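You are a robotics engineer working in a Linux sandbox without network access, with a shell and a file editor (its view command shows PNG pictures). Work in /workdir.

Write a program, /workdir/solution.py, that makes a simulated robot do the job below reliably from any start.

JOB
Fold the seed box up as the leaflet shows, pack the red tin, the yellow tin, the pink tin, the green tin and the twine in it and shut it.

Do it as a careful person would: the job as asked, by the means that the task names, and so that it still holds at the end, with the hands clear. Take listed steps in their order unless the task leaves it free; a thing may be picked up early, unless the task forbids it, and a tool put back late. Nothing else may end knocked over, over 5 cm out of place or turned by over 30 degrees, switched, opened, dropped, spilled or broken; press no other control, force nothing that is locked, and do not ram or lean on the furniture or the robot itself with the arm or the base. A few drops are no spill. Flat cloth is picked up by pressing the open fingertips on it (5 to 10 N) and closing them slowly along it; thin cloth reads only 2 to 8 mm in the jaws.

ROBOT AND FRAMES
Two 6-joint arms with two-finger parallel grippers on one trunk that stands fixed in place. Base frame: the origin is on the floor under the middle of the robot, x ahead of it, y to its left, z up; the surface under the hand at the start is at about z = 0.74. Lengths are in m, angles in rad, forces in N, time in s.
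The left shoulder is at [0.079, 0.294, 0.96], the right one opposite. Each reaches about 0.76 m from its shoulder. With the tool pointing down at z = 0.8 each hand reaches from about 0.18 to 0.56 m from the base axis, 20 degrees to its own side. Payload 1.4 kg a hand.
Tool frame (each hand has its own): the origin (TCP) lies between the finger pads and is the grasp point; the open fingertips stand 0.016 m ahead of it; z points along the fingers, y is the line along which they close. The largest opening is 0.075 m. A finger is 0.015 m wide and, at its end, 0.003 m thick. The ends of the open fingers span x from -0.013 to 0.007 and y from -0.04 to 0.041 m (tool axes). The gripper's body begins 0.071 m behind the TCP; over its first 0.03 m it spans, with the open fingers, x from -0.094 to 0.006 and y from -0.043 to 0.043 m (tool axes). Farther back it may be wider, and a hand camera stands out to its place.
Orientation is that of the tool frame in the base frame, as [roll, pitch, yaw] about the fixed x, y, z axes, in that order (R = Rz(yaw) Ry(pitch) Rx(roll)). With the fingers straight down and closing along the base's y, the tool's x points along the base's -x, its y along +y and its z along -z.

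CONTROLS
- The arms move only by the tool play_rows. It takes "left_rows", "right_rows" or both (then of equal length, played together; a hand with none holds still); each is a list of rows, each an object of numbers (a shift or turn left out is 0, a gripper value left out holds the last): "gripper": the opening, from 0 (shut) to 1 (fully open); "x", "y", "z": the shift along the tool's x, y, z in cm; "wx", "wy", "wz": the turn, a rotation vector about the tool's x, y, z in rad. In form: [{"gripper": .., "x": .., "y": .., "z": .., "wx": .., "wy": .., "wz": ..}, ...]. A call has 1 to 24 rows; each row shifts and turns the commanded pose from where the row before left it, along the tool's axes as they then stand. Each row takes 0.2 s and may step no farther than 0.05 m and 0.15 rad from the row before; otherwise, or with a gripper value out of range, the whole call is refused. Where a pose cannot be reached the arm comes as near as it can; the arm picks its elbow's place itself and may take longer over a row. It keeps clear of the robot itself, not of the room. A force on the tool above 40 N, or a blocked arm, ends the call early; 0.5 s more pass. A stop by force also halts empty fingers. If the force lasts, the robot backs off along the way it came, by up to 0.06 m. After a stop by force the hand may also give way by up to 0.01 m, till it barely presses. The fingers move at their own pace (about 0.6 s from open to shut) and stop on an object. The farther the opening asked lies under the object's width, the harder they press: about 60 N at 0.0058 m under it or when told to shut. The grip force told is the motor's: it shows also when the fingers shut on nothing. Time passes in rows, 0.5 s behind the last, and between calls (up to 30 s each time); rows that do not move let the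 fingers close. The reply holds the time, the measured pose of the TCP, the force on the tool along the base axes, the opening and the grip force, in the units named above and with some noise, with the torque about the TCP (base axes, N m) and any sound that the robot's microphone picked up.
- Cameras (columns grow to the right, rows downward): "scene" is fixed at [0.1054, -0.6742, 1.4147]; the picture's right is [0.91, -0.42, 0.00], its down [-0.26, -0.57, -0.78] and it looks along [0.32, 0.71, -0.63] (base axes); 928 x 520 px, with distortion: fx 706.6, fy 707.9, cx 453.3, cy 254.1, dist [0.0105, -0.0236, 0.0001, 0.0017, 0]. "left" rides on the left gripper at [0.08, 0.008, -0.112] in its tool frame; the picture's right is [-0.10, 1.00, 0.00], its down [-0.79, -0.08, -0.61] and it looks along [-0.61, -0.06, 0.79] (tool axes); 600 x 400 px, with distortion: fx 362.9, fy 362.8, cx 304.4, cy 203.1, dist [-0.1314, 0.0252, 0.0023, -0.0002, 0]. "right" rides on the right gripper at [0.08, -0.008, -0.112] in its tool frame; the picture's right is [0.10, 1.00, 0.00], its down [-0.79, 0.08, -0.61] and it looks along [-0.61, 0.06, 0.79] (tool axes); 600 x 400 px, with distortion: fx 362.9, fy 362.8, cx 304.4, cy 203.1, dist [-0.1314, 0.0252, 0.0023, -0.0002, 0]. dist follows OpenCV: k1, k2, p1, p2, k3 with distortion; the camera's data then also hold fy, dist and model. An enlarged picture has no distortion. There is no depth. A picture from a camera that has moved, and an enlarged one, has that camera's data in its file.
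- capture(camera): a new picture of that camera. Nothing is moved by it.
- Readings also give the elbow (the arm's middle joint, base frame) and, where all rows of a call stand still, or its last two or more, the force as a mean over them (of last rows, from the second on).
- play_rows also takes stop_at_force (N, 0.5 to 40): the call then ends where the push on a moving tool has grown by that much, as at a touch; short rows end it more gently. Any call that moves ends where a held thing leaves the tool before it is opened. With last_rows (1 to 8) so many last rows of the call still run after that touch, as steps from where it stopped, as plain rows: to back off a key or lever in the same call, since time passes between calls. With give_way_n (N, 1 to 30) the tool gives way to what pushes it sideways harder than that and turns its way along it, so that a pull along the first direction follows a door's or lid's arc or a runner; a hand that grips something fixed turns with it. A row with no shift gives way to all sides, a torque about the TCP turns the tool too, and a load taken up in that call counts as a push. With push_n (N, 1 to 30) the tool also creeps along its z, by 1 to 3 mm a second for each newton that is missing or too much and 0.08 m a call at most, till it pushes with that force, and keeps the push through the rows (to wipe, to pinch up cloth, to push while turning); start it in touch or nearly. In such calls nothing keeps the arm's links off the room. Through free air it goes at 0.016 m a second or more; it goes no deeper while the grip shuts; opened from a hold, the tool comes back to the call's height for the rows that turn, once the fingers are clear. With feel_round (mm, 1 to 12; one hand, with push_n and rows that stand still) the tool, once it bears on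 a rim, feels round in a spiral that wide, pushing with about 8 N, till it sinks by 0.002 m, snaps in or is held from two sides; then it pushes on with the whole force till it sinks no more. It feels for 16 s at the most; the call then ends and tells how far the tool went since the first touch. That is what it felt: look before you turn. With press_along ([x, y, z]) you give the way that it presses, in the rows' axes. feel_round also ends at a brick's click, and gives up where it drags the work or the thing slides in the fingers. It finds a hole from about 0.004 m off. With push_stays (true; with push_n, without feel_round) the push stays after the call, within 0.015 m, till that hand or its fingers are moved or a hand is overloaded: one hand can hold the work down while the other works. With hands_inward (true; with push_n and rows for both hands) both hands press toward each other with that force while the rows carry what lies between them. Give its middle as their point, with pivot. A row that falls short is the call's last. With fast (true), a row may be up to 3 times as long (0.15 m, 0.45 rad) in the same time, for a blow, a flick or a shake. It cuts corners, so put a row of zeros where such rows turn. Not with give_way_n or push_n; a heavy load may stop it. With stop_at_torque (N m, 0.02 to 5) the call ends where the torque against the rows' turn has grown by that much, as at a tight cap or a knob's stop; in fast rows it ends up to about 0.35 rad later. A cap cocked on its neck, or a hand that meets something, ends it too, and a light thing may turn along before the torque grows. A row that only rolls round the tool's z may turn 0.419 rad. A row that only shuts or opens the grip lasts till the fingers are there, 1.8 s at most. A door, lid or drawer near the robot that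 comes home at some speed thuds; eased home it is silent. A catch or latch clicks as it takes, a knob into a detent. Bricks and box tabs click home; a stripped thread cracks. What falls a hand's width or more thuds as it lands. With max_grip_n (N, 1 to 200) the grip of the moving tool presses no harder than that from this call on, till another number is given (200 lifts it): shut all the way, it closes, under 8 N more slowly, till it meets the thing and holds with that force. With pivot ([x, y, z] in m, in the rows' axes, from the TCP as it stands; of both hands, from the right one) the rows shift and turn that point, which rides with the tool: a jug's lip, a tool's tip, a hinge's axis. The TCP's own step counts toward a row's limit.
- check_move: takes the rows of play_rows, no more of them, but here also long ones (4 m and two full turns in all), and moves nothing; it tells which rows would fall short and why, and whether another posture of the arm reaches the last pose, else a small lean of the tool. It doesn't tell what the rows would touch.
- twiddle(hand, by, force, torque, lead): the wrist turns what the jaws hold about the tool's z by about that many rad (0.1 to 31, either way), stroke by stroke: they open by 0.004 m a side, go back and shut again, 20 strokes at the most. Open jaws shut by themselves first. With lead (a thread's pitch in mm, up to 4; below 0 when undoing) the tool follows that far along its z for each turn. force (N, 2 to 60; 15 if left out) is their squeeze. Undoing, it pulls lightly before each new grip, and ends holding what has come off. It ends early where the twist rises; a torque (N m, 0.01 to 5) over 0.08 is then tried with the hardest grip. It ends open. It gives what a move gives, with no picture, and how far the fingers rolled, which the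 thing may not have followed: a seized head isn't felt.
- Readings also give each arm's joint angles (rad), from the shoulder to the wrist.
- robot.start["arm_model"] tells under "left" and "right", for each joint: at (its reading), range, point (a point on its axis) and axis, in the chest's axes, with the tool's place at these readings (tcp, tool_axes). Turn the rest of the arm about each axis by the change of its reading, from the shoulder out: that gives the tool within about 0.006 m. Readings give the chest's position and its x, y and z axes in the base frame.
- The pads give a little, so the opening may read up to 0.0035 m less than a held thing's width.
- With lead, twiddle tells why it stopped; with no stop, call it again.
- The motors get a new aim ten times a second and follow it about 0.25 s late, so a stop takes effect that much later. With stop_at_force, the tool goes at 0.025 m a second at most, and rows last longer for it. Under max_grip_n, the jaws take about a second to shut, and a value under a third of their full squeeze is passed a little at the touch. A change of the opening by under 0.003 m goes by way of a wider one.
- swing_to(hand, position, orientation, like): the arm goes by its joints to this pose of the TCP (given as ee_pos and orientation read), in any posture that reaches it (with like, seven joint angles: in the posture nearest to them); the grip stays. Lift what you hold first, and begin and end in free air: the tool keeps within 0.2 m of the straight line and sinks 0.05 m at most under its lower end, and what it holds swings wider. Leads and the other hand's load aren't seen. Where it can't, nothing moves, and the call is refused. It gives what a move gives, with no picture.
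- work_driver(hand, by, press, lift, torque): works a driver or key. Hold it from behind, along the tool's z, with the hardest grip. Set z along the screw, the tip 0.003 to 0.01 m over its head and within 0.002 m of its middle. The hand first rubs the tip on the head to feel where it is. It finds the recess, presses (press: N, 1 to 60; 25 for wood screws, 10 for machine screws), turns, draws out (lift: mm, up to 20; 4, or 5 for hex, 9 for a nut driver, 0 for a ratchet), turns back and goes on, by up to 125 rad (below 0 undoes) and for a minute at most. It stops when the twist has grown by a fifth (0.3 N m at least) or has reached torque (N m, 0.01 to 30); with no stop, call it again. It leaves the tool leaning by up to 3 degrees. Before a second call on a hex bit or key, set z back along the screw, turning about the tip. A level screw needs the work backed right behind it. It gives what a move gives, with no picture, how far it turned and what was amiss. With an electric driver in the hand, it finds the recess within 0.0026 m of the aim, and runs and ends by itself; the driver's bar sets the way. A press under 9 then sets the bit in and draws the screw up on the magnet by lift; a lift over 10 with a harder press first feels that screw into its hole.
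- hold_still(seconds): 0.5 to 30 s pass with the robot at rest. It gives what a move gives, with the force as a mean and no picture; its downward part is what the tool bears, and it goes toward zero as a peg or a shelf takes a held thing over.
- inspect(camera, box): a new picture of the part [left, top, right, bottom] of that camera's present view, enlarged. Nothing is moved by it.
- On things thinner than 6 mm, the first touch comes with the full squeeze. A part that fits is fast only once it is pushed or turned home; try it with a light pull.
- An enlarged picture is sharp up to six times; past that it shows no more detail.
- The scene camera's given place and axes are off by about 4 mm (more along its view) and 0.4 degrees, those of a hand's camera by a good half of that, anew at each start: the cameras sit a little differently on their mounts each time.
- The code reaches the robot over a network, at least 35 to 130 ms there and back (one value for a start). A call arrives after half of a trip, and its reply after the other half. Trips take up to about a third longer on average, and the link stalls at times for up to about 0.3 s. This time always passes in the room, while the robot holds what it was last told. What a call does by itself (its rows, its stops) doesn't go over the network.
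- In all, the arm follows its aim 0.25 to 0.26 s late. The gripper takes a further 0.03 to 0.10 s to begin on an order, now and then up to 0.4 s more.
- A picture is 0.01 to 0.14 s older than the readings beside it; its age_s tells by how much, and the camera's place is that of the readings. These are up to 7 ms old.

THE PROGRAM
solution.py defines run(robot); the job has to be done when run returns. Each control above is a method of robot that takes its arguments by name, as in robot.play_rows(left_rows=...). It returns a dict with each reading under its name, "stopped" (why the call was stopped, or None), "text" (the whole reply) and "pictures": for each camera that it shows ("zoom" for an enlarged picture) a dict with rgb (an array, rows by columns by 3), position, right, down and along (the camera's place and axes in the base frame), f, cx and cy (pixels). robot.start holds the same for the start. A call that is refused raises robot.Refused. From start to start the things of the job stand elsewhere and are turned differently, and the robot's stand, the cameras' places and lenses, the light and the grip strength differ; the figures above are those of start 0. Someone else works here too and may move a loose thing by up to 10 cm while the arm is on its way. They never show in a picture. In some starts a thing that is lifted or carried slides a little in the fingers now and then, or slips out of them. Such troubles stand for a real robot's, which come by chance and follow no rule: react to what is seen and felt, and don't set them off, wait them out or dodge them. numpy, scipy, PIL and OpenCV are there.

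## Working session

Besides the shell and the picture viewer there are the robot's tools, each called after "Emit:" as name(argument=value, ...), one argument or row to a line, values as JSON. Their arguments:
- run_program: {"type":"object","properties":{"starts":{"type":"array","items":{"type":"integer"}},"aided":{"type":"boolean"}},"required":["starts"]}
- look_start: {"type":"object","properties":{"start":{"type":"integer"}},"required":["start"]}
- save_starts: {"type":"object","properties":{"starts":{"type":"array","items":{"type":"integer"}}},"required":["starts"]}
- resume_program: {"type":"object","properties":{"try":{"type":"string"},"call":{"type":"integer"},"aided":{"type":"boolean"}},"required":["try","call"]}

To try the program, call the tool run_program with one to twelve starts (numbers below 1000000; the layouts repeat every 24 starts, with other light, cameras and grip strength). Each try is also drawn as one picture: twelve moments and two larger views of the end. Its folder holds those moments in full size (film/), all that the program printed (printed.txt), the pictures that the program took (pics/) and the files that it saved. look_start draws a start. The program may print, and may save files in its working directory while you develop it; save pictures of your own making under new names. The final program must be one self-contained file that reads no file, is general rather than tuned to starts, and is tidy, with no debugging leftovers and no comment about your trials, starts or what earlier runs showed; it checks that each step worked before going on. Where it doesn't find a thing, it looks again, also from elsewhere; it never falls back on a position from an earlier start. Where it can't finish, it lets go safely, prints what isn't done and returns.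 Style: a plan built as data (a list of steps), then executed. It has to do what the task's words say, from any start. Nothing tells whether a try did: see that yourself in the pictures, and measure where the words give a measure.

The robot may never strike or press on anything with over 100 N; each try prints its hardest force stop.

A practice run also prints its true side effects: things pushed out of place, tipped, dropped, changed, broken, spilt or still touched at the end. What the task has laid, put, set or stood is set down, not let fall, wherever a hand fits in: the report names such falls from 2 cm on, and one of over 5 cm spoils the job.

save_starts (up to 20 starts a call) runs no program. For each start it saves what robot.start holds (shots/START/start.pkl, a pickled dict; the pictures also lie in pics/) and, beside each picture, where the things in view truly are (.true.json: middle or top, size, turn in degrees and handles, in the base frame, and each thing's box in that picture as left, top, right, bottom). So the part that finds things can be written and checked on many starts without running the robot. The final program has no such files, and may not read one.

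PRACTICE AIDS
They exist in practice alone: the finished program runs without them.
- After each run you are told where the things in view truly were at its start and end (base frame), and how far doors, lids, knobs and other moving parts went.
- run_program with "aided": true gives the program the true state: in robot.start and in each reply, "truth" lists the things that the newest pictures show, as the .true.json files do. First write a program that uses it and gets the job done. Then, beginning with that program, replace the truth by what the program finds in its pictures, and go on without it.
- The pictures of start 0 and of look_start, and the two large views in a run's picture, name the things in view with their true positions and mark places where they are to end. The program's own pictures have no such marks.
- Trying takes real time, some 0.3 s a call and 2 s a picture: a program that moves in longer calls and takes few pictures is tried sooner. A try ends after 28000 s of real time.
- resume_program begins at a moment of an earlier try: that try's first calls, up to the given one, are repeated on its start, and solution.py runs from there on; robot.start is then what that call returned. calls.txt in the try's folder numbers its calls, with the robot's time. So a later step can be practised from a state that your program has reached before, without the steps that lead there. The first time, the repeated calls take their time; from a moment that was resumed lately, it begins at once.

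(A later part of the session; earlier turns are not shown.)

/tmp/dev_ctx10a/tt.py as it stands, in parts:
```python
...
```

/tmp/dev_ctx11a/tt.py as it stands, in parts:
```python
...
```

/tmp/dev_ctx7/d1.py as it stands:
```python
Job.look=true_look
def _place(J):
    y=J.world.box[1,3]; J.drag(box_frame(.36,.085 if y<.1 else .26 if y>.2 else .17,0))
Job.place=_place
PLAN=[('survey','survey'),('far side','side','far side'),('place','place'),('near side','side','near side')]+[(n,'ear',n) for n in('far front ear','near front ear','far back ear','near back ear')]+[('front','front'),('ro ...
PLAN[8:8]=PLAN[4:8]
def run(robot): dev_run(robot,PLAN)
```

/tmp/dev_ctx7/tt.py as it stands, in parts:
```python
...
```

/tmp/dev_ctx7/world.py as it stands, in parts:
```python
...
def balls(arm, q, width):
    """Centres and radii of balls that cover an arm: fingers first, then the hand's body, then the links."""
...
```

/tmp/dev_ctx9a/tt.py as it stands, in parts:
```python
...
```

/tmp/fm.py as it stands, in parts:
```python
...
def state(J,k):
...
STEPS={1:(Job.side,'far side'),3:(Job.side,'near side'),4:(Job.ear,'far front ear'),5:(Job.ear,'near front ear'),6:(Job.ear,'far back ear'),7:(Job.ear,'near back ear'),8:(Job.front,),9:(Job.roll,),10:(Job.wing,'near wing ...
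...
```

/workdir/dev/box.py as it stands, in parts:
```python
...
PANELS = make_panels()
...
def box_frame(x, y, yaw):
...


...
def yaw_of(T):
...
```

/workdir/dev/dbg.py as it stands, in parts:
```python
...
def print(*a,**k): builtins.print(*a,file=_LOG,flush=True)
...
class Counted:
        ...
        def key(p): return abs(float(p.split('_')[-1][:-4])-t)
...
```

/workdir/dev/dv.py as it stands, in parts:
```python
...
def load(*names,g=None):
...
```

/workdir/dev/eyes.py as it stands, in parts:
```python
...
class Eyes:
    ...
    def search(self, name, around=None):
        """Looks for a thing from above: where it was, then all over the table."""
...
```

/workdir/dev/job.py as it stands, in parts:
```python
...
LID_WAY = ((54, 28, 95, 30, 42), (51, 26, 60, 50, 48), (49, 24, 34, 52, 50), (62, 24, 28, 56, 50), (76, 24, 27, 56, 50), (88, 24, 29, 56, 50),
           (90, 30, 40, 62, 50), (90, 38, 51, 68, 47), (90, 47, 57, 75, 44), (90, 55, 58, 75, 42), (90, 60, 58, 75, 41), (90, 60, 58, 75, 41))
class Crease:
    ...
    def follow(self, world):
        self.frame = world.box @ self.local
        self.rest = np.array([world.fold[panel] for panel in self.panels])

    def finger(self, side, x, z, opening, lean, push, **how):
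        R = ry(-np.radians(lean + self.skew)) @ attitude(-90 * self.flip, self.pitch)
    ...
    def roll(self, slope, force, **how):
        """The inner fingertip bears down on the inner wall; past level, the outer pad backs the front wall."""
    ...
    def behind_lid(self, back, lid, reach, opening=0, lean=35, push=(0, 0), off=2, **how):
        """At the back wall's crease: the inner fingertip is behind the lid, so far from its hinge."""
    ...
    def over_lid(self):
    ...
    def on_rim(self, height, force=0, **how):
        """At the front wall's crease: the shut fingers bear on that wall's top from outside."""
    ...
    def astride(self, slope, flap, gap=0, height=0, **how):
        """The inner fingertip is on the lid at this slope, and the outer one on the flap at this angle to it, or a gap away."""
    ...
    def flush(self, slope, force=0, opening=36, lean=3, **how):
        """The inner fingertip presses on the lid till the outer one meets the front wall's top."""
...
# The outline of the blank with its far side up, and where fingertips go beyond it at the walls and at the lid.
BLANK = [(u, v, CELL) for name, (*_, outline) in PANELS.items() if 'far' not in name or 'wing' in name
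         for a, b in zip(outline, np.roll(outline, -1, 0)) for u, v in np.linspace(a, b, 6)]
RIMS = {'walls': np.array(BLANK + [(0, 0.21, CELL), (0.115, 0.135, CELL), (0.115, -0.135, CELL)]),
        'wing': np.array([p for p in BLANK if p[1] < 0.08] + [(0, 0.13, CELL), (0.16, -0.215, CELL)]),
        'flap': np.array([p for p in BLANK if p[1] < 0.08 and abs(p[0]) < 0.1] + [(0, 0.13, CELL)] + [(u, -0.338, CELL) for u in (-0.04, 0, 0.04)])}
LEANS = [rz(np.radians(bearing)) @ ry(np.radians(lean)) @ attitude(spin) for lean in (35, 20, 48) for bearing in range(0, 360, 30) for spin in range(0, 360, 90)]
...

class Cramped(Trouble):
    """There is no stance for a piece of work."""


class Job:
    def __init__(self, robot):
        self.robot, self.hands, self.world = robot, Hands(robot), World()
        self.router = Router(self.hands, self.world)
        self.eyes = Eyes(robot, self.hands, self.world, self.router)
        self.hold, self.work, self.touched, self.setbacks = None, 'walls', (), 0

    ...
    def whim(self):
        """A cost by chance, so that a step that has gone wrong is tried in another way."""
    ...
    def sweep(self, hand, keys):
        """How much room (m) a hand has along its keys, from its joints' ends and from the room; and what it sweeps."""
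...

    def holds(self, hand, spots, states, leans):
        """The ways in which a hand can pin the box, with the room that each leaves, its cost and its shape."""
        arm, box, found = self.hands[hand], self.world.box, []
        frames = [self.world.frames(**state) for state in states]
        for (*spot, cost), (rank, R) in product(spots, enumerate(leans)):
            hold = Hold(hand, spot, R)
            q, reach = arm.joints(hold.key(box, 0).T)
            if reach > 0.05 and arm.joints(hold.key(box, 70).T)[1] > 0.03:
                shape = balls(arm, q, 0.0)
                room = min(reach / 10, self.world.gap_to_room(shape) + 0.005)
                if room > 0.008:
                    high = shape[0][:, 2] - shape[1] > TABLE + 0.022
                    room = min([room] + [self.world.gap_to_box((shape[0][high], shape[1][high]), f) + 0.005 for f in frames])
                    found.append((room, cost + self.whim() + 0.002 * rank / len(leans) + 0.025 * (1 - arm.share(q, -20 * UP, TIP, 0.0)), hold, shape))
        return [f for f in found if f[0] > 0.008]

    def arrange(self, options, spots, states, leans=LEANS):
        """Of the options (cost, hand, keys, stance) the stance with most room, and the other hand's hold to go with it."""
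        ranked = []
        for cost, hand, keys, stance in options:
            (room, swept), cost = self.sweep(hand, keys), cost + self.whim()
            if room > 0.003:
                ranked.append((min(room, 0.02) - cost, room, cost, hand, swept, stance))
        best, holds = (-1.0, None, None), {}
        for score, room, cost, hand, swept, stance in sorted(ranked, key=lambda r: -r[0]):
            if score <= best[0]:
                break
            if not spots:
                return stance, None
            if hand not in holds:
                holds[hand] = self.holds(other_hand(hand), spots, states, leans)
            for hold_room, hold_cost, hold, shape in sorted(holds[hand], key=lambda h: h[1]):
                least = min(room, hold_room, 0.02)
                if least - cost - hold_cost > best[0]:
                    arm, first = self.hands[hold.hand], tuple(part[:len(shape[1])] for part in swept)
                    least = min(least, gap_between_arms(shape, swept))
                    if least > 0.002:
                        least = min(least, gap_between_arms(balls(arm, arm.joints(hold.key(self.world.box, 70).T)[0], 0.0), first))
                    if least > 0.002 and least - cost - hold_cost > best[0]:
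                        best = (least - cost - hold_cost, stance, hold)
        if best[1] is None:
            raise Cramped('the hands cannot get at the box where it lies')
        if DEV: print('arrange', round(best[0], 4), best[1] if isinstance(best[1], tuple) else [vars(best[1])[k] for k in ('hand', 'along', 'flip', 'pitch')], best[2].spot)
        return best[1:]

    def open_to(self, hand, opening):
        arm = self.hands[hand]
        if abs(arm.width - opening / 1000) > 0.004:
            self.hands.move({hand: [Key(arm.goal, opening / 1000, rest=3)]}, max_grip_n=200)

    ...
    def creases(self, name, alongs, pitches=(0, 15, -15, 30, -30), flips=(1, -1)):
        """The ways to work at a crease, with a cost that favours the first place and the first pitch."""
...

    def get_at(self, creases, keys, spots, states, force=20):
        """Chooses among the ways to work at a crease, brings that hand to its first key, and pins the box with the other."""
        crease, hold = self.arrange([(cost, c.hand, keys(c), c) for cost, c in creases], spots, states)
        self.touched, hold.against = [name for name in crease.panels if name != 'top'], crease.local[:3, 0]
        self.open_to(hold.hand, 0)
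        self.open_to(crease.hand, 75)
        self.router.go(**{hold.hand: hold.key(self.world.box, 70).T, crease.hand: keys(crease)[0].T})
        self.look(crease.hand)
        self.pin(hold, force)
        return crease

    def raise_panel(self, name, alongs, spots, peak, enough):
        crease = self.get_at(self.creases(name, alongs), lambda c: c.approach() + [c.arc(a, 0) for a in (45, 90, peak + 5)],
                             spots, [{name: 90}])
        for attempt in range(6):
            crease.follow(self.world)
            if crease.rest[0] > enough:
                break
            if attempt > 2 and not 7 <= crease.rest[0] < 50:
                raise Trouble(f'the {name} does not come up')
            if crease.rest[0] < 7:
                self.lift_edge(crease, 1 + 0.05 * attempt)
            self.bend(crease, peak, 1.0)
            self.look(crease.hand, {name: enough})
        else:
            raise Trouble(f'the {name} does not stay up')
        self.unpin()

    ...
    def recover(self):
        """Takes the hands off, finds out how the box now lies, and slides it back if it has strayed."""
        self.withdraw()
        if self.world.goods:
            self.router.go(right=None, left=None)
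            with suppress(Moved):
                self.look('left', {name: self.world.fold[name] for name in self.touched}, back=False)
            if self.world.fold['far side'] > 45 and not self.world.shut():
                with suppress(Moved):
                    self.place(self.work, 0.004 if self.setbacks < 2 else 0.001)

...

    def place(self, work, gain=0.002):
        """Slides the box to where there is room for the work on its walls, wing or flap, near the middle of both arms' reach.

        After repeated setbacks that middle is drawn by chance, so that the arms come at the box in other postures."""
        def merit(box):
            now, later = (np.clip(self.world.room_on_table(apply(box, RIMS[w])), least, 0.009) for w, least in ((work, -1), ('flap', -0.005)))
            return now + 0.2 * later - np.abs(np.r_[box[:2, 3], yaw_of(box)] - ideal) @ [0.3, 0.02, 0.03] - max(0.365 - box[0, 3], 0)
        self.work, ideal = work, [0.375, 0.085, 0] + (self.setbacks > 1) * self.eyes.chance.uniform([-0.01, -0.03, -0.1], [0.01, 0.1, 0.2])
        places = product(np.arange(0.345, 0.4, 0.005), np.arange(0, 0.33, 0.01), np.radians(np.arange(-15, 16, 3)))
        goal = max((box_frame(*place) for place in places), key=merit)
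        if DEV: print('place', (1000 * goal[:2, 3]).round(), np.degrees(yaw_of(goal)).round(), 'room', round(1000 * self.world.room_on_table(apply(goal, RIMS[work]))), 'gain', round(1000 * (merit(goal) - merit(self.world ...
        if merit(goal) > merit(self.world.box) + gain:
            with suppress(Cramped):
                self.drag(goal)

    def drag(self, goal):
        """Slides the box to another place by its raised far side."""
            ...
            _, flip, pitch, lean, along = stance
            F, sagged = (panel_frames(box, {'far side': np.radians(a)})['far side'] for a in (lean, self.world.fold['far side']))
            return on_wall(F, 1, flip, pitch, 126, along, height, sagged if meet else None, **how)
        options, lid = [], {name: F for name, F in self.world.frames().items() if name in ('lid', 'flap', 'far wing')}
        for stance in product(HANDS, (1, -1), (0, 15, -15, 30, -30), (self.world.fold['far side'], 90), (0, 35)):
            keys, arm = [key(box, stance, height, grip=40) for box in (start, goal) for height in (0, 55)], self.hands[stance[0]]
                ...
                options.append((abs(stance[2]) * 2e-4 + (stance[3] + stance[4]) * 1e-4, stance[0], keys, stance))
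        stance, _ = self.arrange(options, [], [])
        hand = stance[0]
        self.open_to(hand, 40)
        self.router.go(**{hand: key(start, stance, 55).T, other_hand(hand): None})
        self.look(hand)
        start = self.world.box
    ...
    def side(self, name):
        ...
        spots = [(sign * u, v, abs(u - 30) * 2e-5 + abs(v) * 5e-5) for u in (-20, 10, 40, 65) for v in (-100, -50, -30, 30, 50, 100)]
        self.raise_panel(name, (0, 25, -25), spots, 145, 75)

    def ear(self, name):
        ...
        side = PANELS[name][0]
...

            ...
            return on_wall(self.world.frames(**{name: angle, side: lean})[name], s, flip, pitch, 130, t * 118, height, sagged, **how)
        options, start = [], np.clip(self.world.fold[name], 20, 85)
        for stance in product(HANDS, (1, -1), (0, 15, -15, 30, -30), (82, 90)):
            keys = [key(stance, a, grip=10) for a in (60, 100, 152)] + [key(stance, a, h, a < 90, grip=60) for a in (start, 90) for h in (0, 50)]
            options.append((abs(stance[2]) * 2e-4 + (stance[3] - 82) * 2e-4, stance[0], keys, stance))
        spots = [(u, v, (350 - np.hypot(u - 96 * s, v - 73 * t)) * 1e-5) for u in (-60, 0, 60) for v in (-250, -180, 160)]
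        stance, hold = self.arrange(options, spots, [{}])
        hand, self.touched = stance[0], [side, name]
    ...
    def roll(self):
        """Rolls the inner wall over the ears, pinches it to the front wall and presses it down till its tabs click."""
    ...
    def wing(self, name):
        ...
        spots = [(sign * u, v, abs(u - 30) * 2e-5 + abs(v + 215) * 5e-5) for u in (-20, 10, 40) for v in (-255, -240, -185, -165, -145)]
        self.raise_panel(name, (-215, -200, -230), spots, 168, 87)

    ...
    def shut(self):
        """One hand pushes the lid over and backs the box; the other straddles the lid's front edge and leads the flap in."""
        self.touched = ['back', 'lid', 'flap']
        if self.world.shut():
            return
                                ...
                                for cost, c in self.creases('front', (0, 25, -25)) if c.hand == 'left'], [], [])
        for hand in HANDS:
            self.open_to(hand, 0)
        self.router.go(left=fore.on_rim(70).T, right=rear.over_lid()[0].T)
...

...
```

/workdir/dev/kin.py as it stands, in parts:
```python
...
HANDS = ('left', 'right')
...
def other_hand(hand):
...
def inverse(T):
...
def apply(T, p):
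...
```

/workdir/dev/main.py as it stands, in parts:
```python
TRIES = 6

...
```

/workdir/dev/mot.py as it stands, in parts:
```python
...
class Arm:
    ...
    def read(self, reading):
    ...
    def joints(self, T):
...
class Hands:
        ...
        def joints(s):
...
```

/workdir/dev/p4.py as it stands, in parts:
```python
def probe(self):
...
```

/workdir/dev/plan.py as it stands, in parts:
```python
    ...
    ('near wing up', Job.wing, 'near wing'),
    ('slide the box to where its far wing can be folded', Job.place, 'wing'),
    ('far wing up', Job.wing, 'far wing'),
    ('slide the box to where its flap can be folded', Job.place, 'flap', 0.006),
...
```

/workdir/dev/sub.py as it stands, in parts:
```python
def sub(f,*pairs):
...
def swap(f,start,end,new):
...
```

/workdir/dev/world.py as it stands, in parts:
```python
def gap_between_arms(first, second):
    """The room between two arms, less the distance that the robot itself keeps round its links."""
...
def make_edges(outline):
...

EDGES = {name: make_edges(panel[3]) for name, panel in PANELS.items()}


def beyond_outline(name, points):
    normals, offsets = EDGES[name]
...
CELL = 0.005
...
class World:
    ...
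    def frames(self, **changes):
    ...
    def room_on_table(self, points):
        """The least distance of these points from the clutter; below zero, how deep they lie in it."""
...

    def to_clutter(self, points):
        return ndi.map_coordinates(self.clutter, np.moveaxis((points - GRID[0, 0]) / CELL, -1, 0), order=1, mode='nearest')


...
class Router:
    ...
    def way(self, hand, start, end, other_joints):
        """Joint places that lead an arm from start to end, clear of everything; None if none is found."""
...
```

```bash
cd /workdir; cat /tmp/ar.py; cat dev/sub.py; python3 - <<'E'
import glob,re,collections
D=collections.defaultdict(list)
for f in sorted(glob.glob('/workdir/runs/06[2-7]_start*/log.txt')):
    k=None
    for l in open(f):
        if l.startswith('=='): k=' '.join(l.split()[2:5]); first=True
        if l.startswith('arrange') and first: D[k].append(round(1000*float(l.split()[1]))); first=False
for k,v in D.items(): print(k,sorted(v))
E
ls runs/068_start13 runs/069_start13 | head -40; cat /tmp/mp.py
```

```text
exec(open('/workdir/dev/off.py').read())
class Stop(Exception): pass
def probe(J,step,*a):
    def stop(*a,**k): raise Stop
    J.open_to=stop
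    try: step(J,*a)
    except Stop: pass
    except Trouble as e: print('TROUBLE',e)
if __name__=='__main__':
  for s in sys.argv[2:]:
    for k in map(int,sys.argv[1].split(',')):
        try: J=load(f'06[23]_start{s}/ck_{k-(k>13)}_*')
        except IndexError: continue
        print(s,k,(1000*J.world.box[:2,3]).round(),np.degrees(yaw_of(J.world.box)).round(),end=' '); probe(J,*PLAN[k][1:])
def sub(f,*pairs):
    f='/workdir/dev/'+f; s=open(f).read()
    for a,b in zip(pairs[::2],pairs[1::2]):
        assert a in s,(f,a); s=s.replace(a,b)
    open(f,'w').write(s)
def swap(f,start,end,new):
    f='/workdir/dev/'+f; s=open(f).read(); i=s.index(start); j=len(s) if end is None else s.index(end,i+1)
    open(f,'w').write(s[:i]+new+s[j:])
far side up [-7, 0, 3, 3, 3, 3, 3, 4, 4, 4, 5, 5, 5, 5, 5, 6, 6, 6, 7, 7, 7, 7, 7, 7, 8, 8, 8, 9, 9, 10, 10, 10, 10, 11, 11, 11, 11, 12, 12, 12, 12, 12, 12, 12, 12, 12, 12, 13, 13, 13, 13]
near side up [-8, -5, -4, -4, -3, -2, -1, 0, 0, 0, 0, 1, 1, 1, 1, 1, 2, 3, 3, 4, 4, 4, 5, 5, 6, 6, 6, 6, 7, 8, 8, 8, 9, 10, 10, 10, 10, 10, 11, 11, 12, 12, 12, 12, 13, 13]
far front ear [8, 11, 18, 18, 18, 18, 18, 18, 18, 18, 18, 18, 18, 18, 19, 20, 20, 20, 20, 20, 20, 20, 20, 20, 20, 20, 20, 20, 20, 20, 20, 20, 20, 20, 20, 20, 20, 20, 20, 20, 20, 20, 20, 20, 20, 20]
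near front ear [18, 18, 19, 20, 20, 20, 20, 20, 20, 20, 20, 20, 20, 20, 20, 20, 20, 20, 20, 20, 20, 20, 20, 20, 20, 20, 20, 20, 20, 20, 20, 20, 20, 20, 20, 20, 20, 20, 20, 20, 20, 20, 20, 20, 20, 20]
far back ear [3, 4, 5, 6, 9, 11, 12, 12, 13, 14, 14, 14, 15, 15, 15, 15, 15, 15, 15, 15, 16, 16, 16, 16, 16, 16, 16, 16, 16, 17, 17, 17, 17, 18, 18, 18, 18, 18, 18, 18, 18, 18, 18, 18, 18, 18]
near back ear [16, 16, 17, 17, 17, 18, 18, 18, 18, 18, 18, 18, 18, 18, 18, 18, 18, 18, 18, 18, 18, 18, 18, 18, 18, 18, 18, 18, 18, 18, 18, 18, 18, 18, 18, 18, 18, 18, 18, 18, 18, 19, 19, 19, 19, 19]
front wall up [1, 2, 3, 3, 3, 3, 3, 4, 4, 4, 4, 4, 4, 5, 5, 5, 5, 5, 6, 6, 6, 6, 6, 6, 7, 7, 7, 7, 7, 7, 8, 8, 8, 8, 8, 9, 9, 9, 9, 9, 9, 10, 10, 10, 12, 12]
inner wall rolled [4, 4, 5, 5, 5, 5, 6, 6, 6, 6, 6, 6, 7, 7, 7, 7, 8, 8, 8, 9, 9, 9, 10, 11, 11, 11, 11, 12, 12, 12, 13, 13, 13, 13, 13, 14, 14, 14, 14, 14, 14, 14, 14, 14, 14]
near wing up [-10, -8, -8, -6, -4, -4, -3, -3, -3, -2, -2, -2, -2, -1, 0, 0, 0, 0, 0, 0, 0, 0, 0, 0, 1, 1, 2, 2, 2, 3, 4, 4, 4, 4, 4, 6, 6, 7, 8, 8, 8, 8, 8, 8]
far wing up [-4, -3, -3, -2, -2, -2, -2, -2, -2, -2, -2, -2, -1, -1, -1, -1, -1, -1, 0, 0, 0, 0, 0, 0, 1, 1, 2, 2, 2, 2, 2, 2, 2, 2, 2, 2, 2, 2, 2, 2, 4, 4, 4, 4]
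lid flap up [6, 6, 6, 7, 7, 7, 8, 9, 10, 10, 10, 10, 10, 10, 10, 11, 12, 13, 14, 14, 14, 14, 15, 15, 15, 16, 17, 18, 18, 18, 18, 18, 18, 18, 18, 19, 19, 19, 19, 19, 19, 19, 19, 19]
probe [20, 20, 20]
runs/068_start13:
calls.txt
film.png
printed.txt
solution.py

runs/069_start13:
calls.txt
ck_1_96.8.pkl
film
film.png
log.txt
pics
printed.txt
solution.py
v000.pkl
v001.pkl
v002.pkl
v003.pkl
v004.pkl
v005.pkl
v006.pkl
v007.pkl
v008.pkl
v009.pkl
v010.pkl
v011.pkl
v012.pkl
v013.pkl
v014.pkl
v015.pkl
v016.pkl
v017.pkl
v018.pkl
v019.pkl
v020.pkl
v021.pkl
v022.pkl
v023.pkl
v024.pkl
exec(open('/workdir/dev/tt.py').read())
def ortho(run,J):
    acc=[];
    for k in range(1,25):
        try: v,d=loadv(f'{run}/v{k:03}')
        except Exception: continue
        v.T=camera_pose(*v.posture,J.hands[v.posture[0]].error)
        G=np.stack(np.meshgrid(np.arange(0.1,0.9,0.002),np.arange(-0.5,0.6,0.002),[TABLE],indexing='ij'),-1)[:,:,0]
        im=sample(v,v.rgb.astype(np.float32),G); im[~in_sight(v,G)]=np.nan; acc.append(im)
    return np.nan_to_num(np.nanmedian(acc,0)).astype(np.uint8),G
def px(p): return np.int32(np.c_[(p[:,1]+0.5)/0.002,(p[:,0]-0.1)/0.002])
def show(run,J,boxes=(),label=''):
    im,G=ortho(run,J); c=J.world.to_clutter(G)
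    edge=(c<0.0025)^ndi.binary_erosion(c<0.0025); im[edge]=(255,0,0); im=np.ascontiguousarray(im)
    for b,col in boxes:
        for n,p in PANELS.items(): cv2.polylines(im,[px(apply(b,np.c_[p[3],0*p[3][:,0]]))],True,col,1)
    for x in (0.2,0.3,0.4,0.5,0.6): im[int((x-.1)/.002),::4]=255
    im[::4,250]=255
    im=np.ascontiguousarray(im[::-1,::-1]); cv2.putText(im,run[-7:]+label,(3,18),0,0.6,(255,255,0),2); return im
if __name__=='__main__':
    import warnings; warnings.simplefilter('ignore')
    montage([show(r,load(r+'/ck_1_*')) for r in sys.argv[1:]],3,'/tmp/o.png')
```

```bash
cd /workdir; python3 /tmp/mp.py 069_start13 069_start15 069_start17 2>&1 | tail -3; python3 - <<'E'
import pickle
d=pickle.load(open('/workdir/runs/069_start13/v022.pkl','rb'))
for t in d['truth']:
    if not t['name'].startswith('seed box '): print({k:v for k,v in t.items() if k in('name','centre','size','yaw','top')})
from PIL import Image
Image.fromarray(d['view']['rgb']).resize((900,600)).save('/tmp/t13.png')
E
```

```text
{'name': 'seed box', 'centre': [0.393, 0.112, 0.741], 'size': [0.193, 0.153, 0.003], 'yaw': 155.0}
{'name': 'red tin', 'centre': [0.722, -0.002, 0.755], 'size': [0.043, 0.043, 0.02], 'yaw': -45.0}
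{'name': 'yellow tin', 'centre': [0.705, -0.066, 0.755], 'size': [0.043, 0.043, 0.02], 'yaw': -28.0}
{'name': 'pink tin', 'centre': [0.689, -0.13, 0.755], 'size': [0.043, 0.043, 0.02], 'yaw': -11.0}
{'name': 'green tin', 'centre': [0.672, -0.194, 0.755], 'size': [0.043, 0.043, 0.02], 'yaw': 6.0}
{'name': 'twine', 'centre': [0.655, -0.258, 0.756], 'size': [0.04, 0.04, 0.022], 'yaw': -105.0}
{'name': 'red sock', 'centre': [0.364, -0.519, 0.767]}
```

View /tmp/o.png

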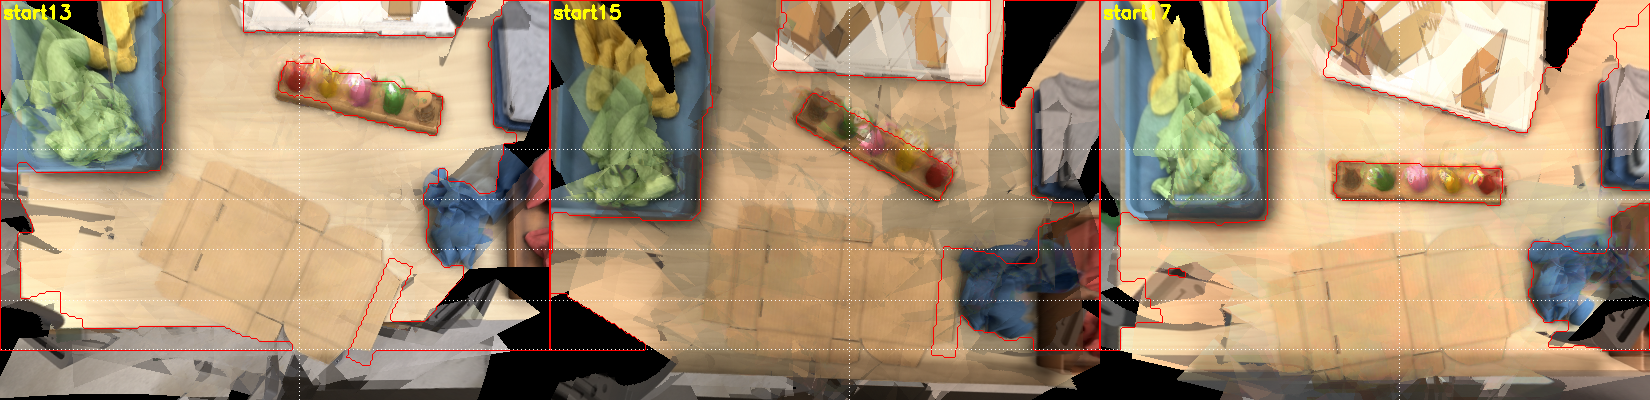

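View /tmp/t13.png

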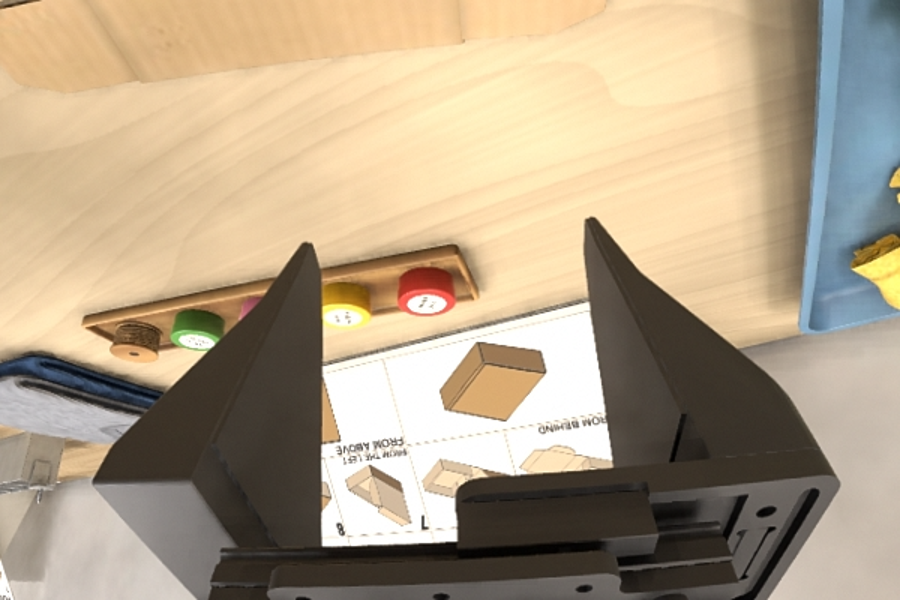

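```bash
cd /workdir; rm -rf /tmp/dev_before_070; cp -r dev /tmp/dev_before_070; cat > /tmp/e1.py <<'E'
exec(open('/workdir/dev/sub.py').read())
swap('job.py','    def arrange(self','    def open_to','''    def arrange(self, options, spots=(), states=()):
        """Of the options (cost, hand, keys, stance) the stance with most room for its cost, and the other hand's hold to go with it."""
        ranked = []
        for cost, hand, keys, stance in options:
            (room, swept), cost = self.sweep(hand, keys), cost + self.whim()
            if room > 0.003:
                ranked.append((min(room, 0.02) - cost, room, cost, hand, swept, stance))
        best, holds = Arrangement(-1.0, None, None), {}
        for merit, room, cost, hand, swept, stance in sorted(ranked, key=lambda r: -r[0]):
            if merit <= best.merit:
                break
            if not spots:
                return Arrangement(merit, stance, None)
            if hand not in holds:
                holds[hand] = self.holds(other_hand(hand), spots, states)
            for hold_room, hold_cost, hold, shape in sorted(holds[hand], key=lambda h: h[1]):
                least = min(room, hold_room, 0.02)
                if least - cost - hold_cost > best.merit:
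                    arm, first = self.hands[hold.hand], tuple(part[:len(shape[1])] for part in swept)
                    least = min(least, gap_between_arms(shape, swept))
                    if least > 0.002:
                        least = min(least, gap_between_arms(balls(arm, arm.joints(hold.key(self.world.box, 70).T)[0], 0.0), first))
                    if least > 0.002 and least - cost - hold_cost > best.merit:
                        best = Arrangement(least - cost - hold_cost, stance, hold)
        return best

    def rehearse(self, box, options, *pinning):
        """How well the hands could get at a piece of work if the box were slid to another place."""
        now, self.world.box = self.world.box, box
        try:
            return self.arrange(options(), *pinning).merit - 0.01 * np.linalg.norm(box[:2, 3] - now[:2, 3])
        finally:
            self.world.box = now

    def make_room(self, options, spots=(), states=(), wanted=-0.005):
        """The stance and the hold for a piece of work; where none is as good as wanted, the box is first slid to a better place.

        With each setback after the first, the present place counts for less."""
        best = self.arrange(options(), spots, states)
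        merit = best.merit - 0.005 * max(self.setbacks - 1, 0) * (self.work is None)
        if merit < wanted and self.world.fold['far side'] > 45:
            places = sorted(self.world.free_places(self.eyes.chance, 70), key=lambda box: -self.rehearse(box, options))
            rated = [(self.rehearse(box, options, spots, states), box) for box in places[:4] + places[4:20:3]]
            for better, goal in sorted(rated, key=lambda r: -r[0]):
                if DEV: print('room', round(1000 * best.merit, 1), '->', round(1000 * better, 1), (1000 * goal[:2, 3]).round(), np.degrees(yaw_of(goal)).round(), len(places))
                if better < merit + 0.003:
                    break
                with suppress(Cramped):
                    self.work = None
                    self.drag(goal)
                    best = self.arrange(options(), spots, states)
                    break
        if best.stance is None:
            raise Cramped('the hands cannot get at the box where it lies')
        if DEV: print('arrange', round(best[0], 4), best[1] if isinstance(best[1], tuple) else [vars(best[1])[k] for k in ('hand', 'along', 'flip', 'pitch')], best[2] and best[2].spot)
        return best.stance, best.hold

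''')
sub('job.py',
'def holds(self, hand, spots, states, leans):','def holds(self, hand, spots, states):',
'product(spots, enumerate(leans))','product(spots, enumerate(LEANS))','rank / len(leans)','rank / len(LEANS)',
'''class Cramped(Trouble):
    """There is no stance for a piece of work."""
''','''Arrangement = namedtuple('Arrangement', 'merit stance hold')


class Cramped(Trouble):
    """There is no stance for a piece of work."""
''',
"crease, hold = self.arrange([(cost, c.hand, keys(c), c) for cost, c in creases], spots, states)",
"crease, hold = self.make_room(partial(self.ways, creases, keys), spots, states, wanted)",
"def get_at(self, creases, keys, spots, states, force=20):",
'''def ways(self, creases, keys):
        """The options for work at these creases, with the box where it is now taken to lie."""
        return [(cost, c.hand, keys(c), c) for cost, crease in creases for c in [copy.copy(crease).follow(self.world)]]

    def get_at(self, creases, keys, spots, states, force=20, wanted=-0.005):''',
"        self.rest = np.array([world.fold[panel] for panel in self.panels])\n",
"        self.rest = np.array([world.fold[panel] for panel in self.panels])\n        return self\n",
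"""        stance, _ = self.arrange(options, [], [])
        hand = stance[0]
""","""        stance = self.arrange(options).stance
        if stance is None:
            raise Cramped('the box cannot be slid to a better place')
        hand = stance[0]
""",
"""        options, start = [], np.clip(self.world.fold[name], 20, 85)
        for stance in product(HANDS, (1, -1), (0, 15, -15, 30, -30), (82, 90)):
            keys = [key(stance, a, grip=10) for a in (60, 100, 152)] + [key(stance, a, h, a < 90, grip=60) for a in (start, 90) for h in (0, 50)]
            options.append((abs(stance[2]) * 2e-4 + (stance[3] - 82) * 2e-4, stance[0], keys, stance))
""","""
        def options():
            for stance in product(HANDS, (1, -1), (0, 15, -15, 30, -30), (82, 90)):
                keys = [key(stance, a, grip=10) for a in (60, 100, 152)] + [key(stance, a, h, a < 90, grip=60) for a in (start, 90) for h in (0, 50)]
                yield abs(stance[2]) * 2e-4 + (stance[3] - 82) * 2e-4, stance[0], keys, stance
        start = np.clip(self.world.fold[name], 20, 85)
""",
"stance, hold = self.arrange(options, spots, [{}])","stance, hold = self.make_room(options, spots, [{}])",
"def raise_panel(self, name, alongs, spots, peak, enough):","def raise_panel(self, name, alongs, spots, peak, enough, wanted):",
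"                             spots, [{name: 90}])","                             spots, [{name: 90}], wanted=wanted)",
"spots, 145, 75)","spots, 145, 75, -0.003)","spots, 168, 87)","spots, 168, 87, 0.005)",
)
sub('world.py','    def to_clutter(self','''    def free_places(self, chance, count):
        """Places drawn by chance to which the box, as it is folded now, can be slid on the table without touching anything."""
        rim = np.vstack([apply(inverse(self.box) @ F, RIM_POINTS[name]) for name, F in self.frames().items()])
        now, found = np.r_[self.box[:2, 3], yaw_of(self.box)], []

        def room(place):
            return self.to_clutter(apply(box_frame(*place), rim)).min()
        least = min(room(now), 0.005) - 0.001
        for place in chance.uniform([max(0.29, self.edge + 0.11), -0.02, -0.3], [0.46, 0.33, 0.45], (5000, 3)):
            if len(found) < count and room(place) > 0.008 and min(map(room, np.linspace(now, place, 12))) > least:
                found.append(box_frame(*place))
        return found

    def to_clutter(self''',
"EDGES = {name: make_edges(panel[3]) for name, panel in PANELS.items()}\n",
"""EDGES = {name: make_edges(panel[3]) for name, panel in PANELS.items()}
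RIM_POINTS = {name: np.array([(u, v, 0) for a, b in zip(outline, np.roll(outline, -1, 0)) for u, v in np.linspace(a, b, 6)])
              for name, (*_, outline) in PANELS.items()}
""")
swap('job.py','BLANK = [','RIMS = ',"BLANK = [(u, v, CELL) for name, points in RIM_POINTS.items() if 'far' not in name or 'wing' in name for u, v, _ in points]\n")
sub('main.py','TRIES = 6','TRIES = 9'); sub('dbg.py','TRIES=6','TRIES=9')
E
python3 /tmp/e1.py; grep -n "self.arrange" dev/job.py; cat dev/resurvey.py
```

```text
265:            return self.arrange(options(), *pinning).merit - 0.01 * np.linalg.norm(box[:2, 3] - now[:2, 3])
273:        best = self.arrange(options(), spots, states)
285:                    best = self.arrange(options(), spots, states)
486:        stance = self.arrange(options).stance
841:        rear, _ = self.arrange([(cost, c.hand, c.over_lid() + [c.behind_lid(*k) for k in LID_WAY[::2]], c)
843:        fore, _ = self.arrange([(cost, c.hand, [c.on_rim(0), c.on_rim(70), c.astride(40, 62, 10, 30), c.astride(14, 108), c.flush(0)], c)
exec(open('/workdir/dev/tt.py').read())
import time
for run in sys.argv[1:]:
    s=int(run.split('start')[1]); J=load('069_start13/ck_1_*'); J.world.__init__(); t=time.process_time()
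    V=[loadv(f'{run}/v{k:03}') for k in range(26) if os.path.exists(f'/workdir/runs/{run}/v{k:03}.pkl')]
    V=[x for x in V if not np.any(x[1]['errors']['left'])]
    first=locate_blank(V[0][0])
    if not first: print(run,'first fails'); V=V[1:]; first=locate_blank(V[0][0])
    J.world.box=box_frame(*first); views=[v for v,d in V[1:-1]]; out=[]
    print=lambda *a,**k:out.append(a[-1]); J.eyes.search=lambda n:(builtins.print('NOT SEEN',n),np.array([.6,0,SHELF]))[1]
    try: J.eyes.learn_errors(views); J.eyes.map_table(views)
    except Trouble as e: print=builtins.print; print(run,e); continue
    print=builtins.print; tb=[d['true_box'] for v,d in V if d['true_box'] is not None][0]; G=J.world.box@inverse(tb); e=inverse(tb)@J.world.box
    T={t['name']:t for v,d in V for t in d['truth']}
    ge=max(np.linalg.norm((J.world.goods[n]-apply(G,T[n]['centre']))[:2]) for n in GOODS)
    print(run,[len(o) for o in out],'res',np.median(out[-1]),max(out[-1]),'gauge',(1000*e[:2,3]).round(),np.degrees(yaw_of(e)).round(1),'edge',round(1000*J.world.edge),'true',round(1000*T['hand towel']['centre'][0]-195),'goods',round(1000*ge),'snag',J.world.snagged(),'cpu',round(time.process_time()-t),flush=True)
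    pickle.dump(dict(errors={h:J.hands[h].error for h in HANDS},world={**vars(J.world),'clutter':J.world.clutter.astype(np.float16)}),open(f'/workdir/dev/sv/{s}.pkl','wb'))
```

```bash
cd /workdir; cat > /tmp/e2.py <<'E'
exec(open('/workdir/dev/sub.py').read())
swap('job.py',"        self.touched = ['back', 'lid', 'flap']\n        if self.world.shut()","        for hand in HANDS:\n            self.open_to(hand, 0)",'''        def options(hand, name, keys):
            return self.ways([way for way in self.creases(name, (0, 25, -25)) if way[1].hand == hand], keys)

        def in_front():
            return self.arrange(options('left', 'front', lambda c: [c.on_rim(0), c.on_rim(70), c.astride(40, 62, 10, 30), c.astride(14, 108), c.flush(0)])).stance

        def behind():
            return options('right', 'back', lambda c: c.over_lid() + [c.behind_lid(*k) for k in LID_WAY[::2]]) if in_front() else []
        if self.world.shut():
            return
        rear, _ = self.make_room(behind)
        fore, self.touched = in_front(), ['back', 'lid', 'flap']
''')
swap('job.py','    def place(self','        goal = max((box_frame','''    def place(self, work, gain=0.002):
        """Slides the box to where there is room for the work on its walls or its flap, near the middle of both arms' reach.

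        After repeated setbacks that middle is drawn by chance, so that the arms come at the box in other postures."""
        def merit(box):
            now, later = (np.clip(self.world.room_on_table(apply(box, RIMS[w])), least, 0.009) for w, least in ((work, -1), ('flap', -0.005)))
            return now + 0.2 * later - np.abs(np.r_[box[:2, 3], yaw_of(box)] - ideal) @ [0.3, 0.02, 0.03] - max(ahead - 0.01 - box[0, 3], 0)
        ahead = max(0.375, self.world.edge + (0.18 if work == 'walls' else 0.12))
        self.work, ideal = work, [ahead, 0.085, 0] + (self.setbacks > 1) * self.eyes.chance.uniform([-0.01, -0.03, -0.1], [0.01, 0.1, 0.2])
        places = product(ahead + np.arange(-0.03, 0.025, 0.005), np.arange(0, 0.33, 0.01), np.radians(np.arange(-15, 16, 3)))
''')
sub('job.py',"        'wing': np.array([p for p in BLANK if p[1] < 0.08] + [(0, 0.13, CELL), (0.16, -0.215, CELL)]),\n","",
"if self.world.fold['far side'] > 45 and not self.world.shut():","if self.work and not self.world.shut():",
"self.hold, self.work, self.touched, self.setbacks = None, 'walls', (), 0","self.hold, self.work, self.touched, self.setbacks = None, None, (), 0",
"peak, enough, wanted):\n","peak, enough, wanted):\n        if self.world.fold[name] > enough:\n            return\n")
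sub('plan.py',"    ('slide the box to where its far wing can be folded', Job.place, 'wing'),\n","")
E
python3 /tmp/e2.py; dev/mk d1; cat dev/d1.py; cat > /tmp/ch.py <<'E'
exec(open('/tmp/fm.py').read().split("if __name__=='__main__':\n  J=")[0])
import time
def loadsv(s):
    J=load('069_start13/ck_1_*'); d=pickle.load(open(f'/workdir/dev/sv/{s}.pkl','rb'))
    vars(J.world).update(d['world']); J.world.clutter=J.world.clutter.astype(np.float32)
    for h in HANDS: J.hands[h].error=d['errors'][h]
    def drag(goal):
        try: Job.drag(J,goal)
        except Stop: J.world.box=goal; J.log.append('>(%.0f %.0f %.0f)'%(*(1000*goal[:2,3]),np.degrees(yaw_of(goal))))
        except Cramped: J.log.append('>x'); raise
    def stop(*a,**k): raise Stop
    J.drag=drag; J.open_to=stop; J.log=[]
    return J
if __name__=='__main__':
  for s in sys.argv[2:]:
    J=loadsv(s); t=time.process_time()
    for k in eval(sys.argv[1]):
        state(J,k)
        if k in(2,13): print=lambda *a,**k:0; J.place(*(('walls',) if k==2 else ('flap',0.006))); print=builtins.print; continue
        out=[]; print=lambda *a,**k:out.append(' '.join(map(str,a))); probe(J,*STEPS[k]); print=builtins.print
        o=out[-1]
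        if 'TROUBLE' in o: J.log.append(f'{k}:XXXX'); continue
        m=re.search(r"(\w)\w+', (-?\d+), (-?\d+), (-?\d+)",o); pitch=int(m[3] if 4<=k<=7 else m[4])
        J.log.append(f"{k}:{1000*float(o.split()[1]):.0f}{m[1]}{pitch}")
    print(s,*J.log,'cpu',round(time.process_time()-t),flush=True)
E
export OMP_NUM_THREADS=1; (python3 /tmp/ch.py 1,2,3,6,8,9,10,12,13,14,20 13 14 15 17 18 19 20 21 48 49 > /tmp/a1 2>&1 &  python3 /tmp/ch.py 1,2,3,6,8,9,10,12,13,14,20 50 51 52 53 54 55 56 57 58 59 > /tmp/a2 2>&1; wait); cat /tmp/a1 /tmp/a2
```

```text
def run(robot): dev_run(robot,PLAN)
Still running in the background as job /tmp/bash_jobs.1000/1b043d8ea6db (pid 3590).
```

```bash
cat /tmp/a1 /tmp/a2
```

```text
13 1:10l0 >(420 110 0) 3:9l0 >(356 168 -4) 6:18l0 8:4l15 9:9l0 >(380 146 14) 10:15r0 >(393 218 -16) 12:8l-30 >(375 110 0) 14:15r0 20:20r0 cpu 95
14 1:-2r30 >(425 140 0) 3:9l0 >(360 233 10) 6:18l0 8:3l15 9:6l0 >(373 218 21) 10:16r0 >(412 203 -14) 12:8l-30 >(375 140 0) 14:18r0 20:20r0 cpu 104
15 1:7l-15 >(370 150 6) 3:10l0 6:17l0 8:4l15 9:7l0 >(324 224 20) 10:12r-15 >(294 228 16) 12:8r-30 >(375 170 0) 14:15r0 20:20r0 cpu 119
17 1:8l0 >(375 80 -6) 3:6l-30 6:7r0 8:5l15 9:10l0 >(295 129 17) 10:16r0 12:1r0 >(375 90 0) 14:14r15 20:20r0 cpu 97
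18 1:5r30 >(365 180 0) 3:-1l0 6:16l0 8:3l15 9:6l0 >(324 224 20) 10:12r-15 12:2l30 >(375 190 0) 14:11r15 20:20r0 cpu 108
50 1:13r0 >(375 20 0) 3:7r0 6:18r0 8:9l15 9:14l0 >(313 171 24) 10:16r0 12:0l30 >(375 80 0) 14:19r0 20:20r0 cpu 97
51 1:13l0 >(365 30 0) 3:4r0 6:18r0 8:8l15 9:14l0 10:6r-15 >(347 80 -8) 12:4r-30 >(375 80 0) 14:19r0 20:20r0 cpu 46
52 1:7l0 >(375 240 3) 3:2l0 6:17l0 8:2l15 9:6l0 >(432 269 -12) 10:10l-15 >(379 272 -11) 12:7l-30 >(375 240 0) 14:6r15 20:20r0 cpu 120
53 1:9l-15 >(380 90 0) 3:9r0 >(347 179 14) 6:18l0 8:5l15 9:9l0 10:8r-15 >(356 116 -2) 12:6r-30 >(375 90 0) 14:13r0 20:20r0 cpu 76
54 1:6r30 >(370 130 0) 3:6l0 6:16l0 8:4l15 9:8l0 >(306 187 18) 10:12r-15 >(295 169 7) 12:5r-30 >(375 150 0) 14:17r0 20:20r0 cpu 122
55 1:12r0 >(375 20 0) 3:10l0 6:18r0 8:8l15 9:13l0 >(329 45 15) 10:13r0 12:3r0 >(375 80 0) 14:19r0 20:20r0 cpu 73
```

```bash
cd /workdir; kill -- -$(cat /tmp/bash_jobs.1000/1b043d8ea6db/pid); cat /tmp/ws.py; python3 /tmp/ws.py 12 | sort -k5 | cut -c1-170
```

```text
import re,glob,sys,numpy as np
K=int(sys.argv[1]); rows=[]
for d in sorted(glob.glob('/workdir/runs/06[2-9]_start*')+glob.glob('/workdir/runs/07*_start*')):
    try: L=open(d+'/log.txt').read().split('\n')
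    except: continue
    st=None; box=None; cur=None
    for l in L:
        if l.startswith(('--','TROUBLE')) and cur is not None:
            cur['end']='ok' if l.startswith('--') else ('blocked' if 'blocked' in l else 'force' if 'force on' in l else l.split(']')[1].split('|')[0][:34]); cur['rot']=box[2]-cur['box'][2]; rows.append(cur); cur=None
        m=re.search(r'box (\d+) (-?\d+) (-?\d+)',l)
        if m: box=list(map(int,m.groups()))
        if l.startswith('=='): st=int(l.split()[1])
        m=re.match(r"arrange (\S+) \['(\w)\w+', (-?\d+), (-?\d+), (-?\d+)\] \[(-?\d+), (-?\d+)\]",l)
        if m and st==K: cur=dict(d=d[-11:].replace('_start','_').strip('/'),sc=round(1000*float(m[1])),c=(m[2],int(m[4]),int(m[5]),int(m[3])),p=(int(m[6]),int(m[7])),box=box,f=None,n=0,press='',bends=0)
        if cur:
            if cur['f'] is None and l.startswith('['): cur['f']=l.split(' n ')[1].split('|')[0].split()[2]
            if l.startswith('level') and not prev2.startswith('level'): cur['n']+=1; cur['press']=prev.split(' n ')[1].split('|')[0].split()[2]
        prev2=globals().get('prev',''); prev=l
for r in sorted(rows,key=lambda r:(r['c'][:3],r['box'][1])): print(*r['c'],'|',*r['box'],'| pin',*r['p'],r['f'],'| press',r['press'],'lifts',r['n'],r['end'],r['d'])
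r -1 30 -230 | 362 246 2 | pin -20 -145 -21 | press -13 lifts 1 ok 062_4
r -1 30 -230 | 366 253 0 | pin -20 -145 -20 | press  lifts 0 ok 063_25
r -1 30 -230 | 366 254 1 | pin 10 -145 -18 | press -13 lifts 1 blocked 063_25
l 1 30 -200 | 366 257 2 | pin 40 -255 -12 | press -13 lifts 1 ok 066_25
r -1 30 -230 | 367 247 2 | pin -20 -145 -19 | press -12 lifts 1 blocked 063_28
r 1 0 -230 | 367 35 2 | pin -20 -145 -19 | press -15 lifts 1 ok 064_27
r 1 0 -230 | 367 93 2 | pin -20 -145 -19 | press -16 lifts 1 ok 066_35
r -1 30 -230 | 368 245 1 | pin -20 -145 -17 | press -12 lifts 1 blocked 064_28
r -1 30 -230 | 368 245 1 | pin 10 -145 -19 | press  lifts 0 ok 064_28
l 1 30 -200 | 368 257 3 | pin 40 -255 -11 | press -13 lifts 1 ok 064_25
r -1 30 -230 | 369 244 0 | pin -20 -145 -20 | press -13 lifts 1 ok 067_52
l -1 -30 -200 | 369 248 -3 | pin -20 -255 -18 | press -13 lifts 1 ok 062_1
r 1 0 -230 | 369 83 1 | pin -20 -145 -19 | press -15 lifts 1 ok 063_26
r 1 0 -230 | 369 90 1 | pin -20 -145 -19 | press -15 lifts 1 blocked 064_35
r 1 0 -230 | 369 91 1 | pin -20 -145 -19 | press  lifts 0 ok 064_35
r -1 30 -230 | 371 254 0 | pin -20 -145 -20 | press -13 lifts 1 ok 067_49
r 1 0 -230 | 371 79 0 | pin -20 -145 -19 | press -15 lifts 2 ok 067_50
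r 1 0 -230 | 371 89 1 | pin -20 -145 -19 | press -15 lifts 1 ok 063_35
r -1 30 -230 | 372 130 -6 | pin 40 -145 -19 | press -13 lifts 1 ok 062_6
r 1 0 -230 | 372 37 1 | pin -20 -145 -18 | press -16 lifts 1 ok 062_3
r -1 30 -230 | 373 245 0 | pin -20 -145 -18 | press  lifts 0 ok 063_28
r -1 30 -215 | 374 255 0 | pin -20 -145 -20 | press  lifts 0 ok 066_28
r -1 30 -230 | 374 255 0 | pin -20 -145 -20 | press -12 lifts 1 blocked 066_28
r 1 0 -230 | 374 83 0 | pin -20 -145 -19 | press -16 lifts 1 ok 067_59
r 1 0 -230 | 375 90 1 | pin -20 -145 -19 | press -16 lifts 1  the far wing does not stay up  062_2
r 1 0 -230 | 375 91 0 | pin -20 -145 -18 | press  lifts 0 force 062_5
r 1 0 -230 | 375 92 3 | pin -20 -145 -19 | press -16 lifts 1 ok 062_11
r 1 0 -230 | 376 88 0 | pin -20 -145 -20 | press -15 lifts 1 ok 063_29
r 1 0 -230 | 376 91 0 | pin -20 -145 -18 | press -16 lifts 1 ok 062_5
r 1 0 -230 | 377 90 0 | pin -20 -145 -19 | press -15 lifts 1 ok 067_53
r 1 -30 -230 | 378 167 -1 | pin 10 -185 -15 | press -13 lifts 1 ok 067_48
r 1 -30 -230 | 378 89 0 | pin -20 -185 -15 | press  lifts 0 ok 062_2
r 1 -30 -230 | 379 147 -2 | pin -20 -185 -15 | press  lifts 0 ok 063_24
r 1 -30 -230 | 379 59 -5 | pin -20 -145 -18 | press -15 lifts 2 ok 066_27
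r 1 -30 -215 | 380 145 -1 | pin -20 -145 -19 | press -13 lifts 1 ok 062_0
r 1 -30 -215 | 380 147 -1 | pin -20 -145 -20 | press -14 lifts 1 blocked 063_24
r -1 30 -230 | 380 148 -8 | pin 10 -145 -14 | press  lifts 0  the box has shifted  067_54
r 1 -30 -230 | 380 85 0 | pin 10 -185 -16 | press -15 lifts 1 ok 062_7
r 1 -30 -230 | 380 88 0 | pin 10 -185 -15 | press -14 lifts 1 ok 064_31
r 1 -30 -230 | 381 84 0 | pin 10 -185 -15 | press -14 lifts 1 ok 066_31
r 1 -30 -215 | 381 94 1 | pin -20 -145 -14 | press -13 lifts 2 ok 062_8
r 1 -30 -230 | 382 62 -1 | pin -20 -145 -20 | press -15 lifts 1 ok 067_51
r 1 -30 -230 | 382 86 1 | pin 10 -185 -15 | press -14 lifts 1 ok 067_55
r -1 30 -230 | 383 155 -7 | pin 10 -145 -13 | press -12 lifts 1  the box has shifted  067_54
r -1 30 -230 | 384 158 -8 | pin 10 -145 -15 | press -13 lifts 2 ok 063_30
r 1 -15 -230 | 387 139 -1 | pin -20 -145 -18 | press -12 lifts 1 ok 063_34
r 1 -30 -215 | 387 153 -1 | pin 10 -185 -16 | press -13 lifts 2  the far wing does not come up  067_58
r 1 -30 -215 | 388 136 -2 | pin -20 -185 -15 | press -13 lifts 1 ok 062_10
r 1 -30 -230 | 388 153 -1 | pin -20 -145 -22 | press -12 lifts 2 ok 067_58
l 1 30 -200 | 388 166 0 | pin 40 -255 -15 | press -12 lifts 1 ok 067_56
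r 1 -30 -215 | 389 96 1 | pin -20 -145 -14 | press -13 lifts 1 ok 063_32
r -1 30 -230 | 391 229 -5 | pin 10 -145 -13 | press -12 lifts 2 ok 066_33
r -1 30 -215 | 393 172 -11 | pin -20 -145 -19 | press  lifts 0 ok 067_54
r -1 30 -215 | 395 239 -5 | pin -20 -145 -18 | press -13 lifts 1 blocked 063_33
r -1 30 -230 | 395 251 -4 | pin -20 -145 -20 | press -11 lifts 2 ok 067_57
r -1 30 -215 | 398 238 -8 | pin -20 -145 -18 | press  lifts 0 ok 063_33
```

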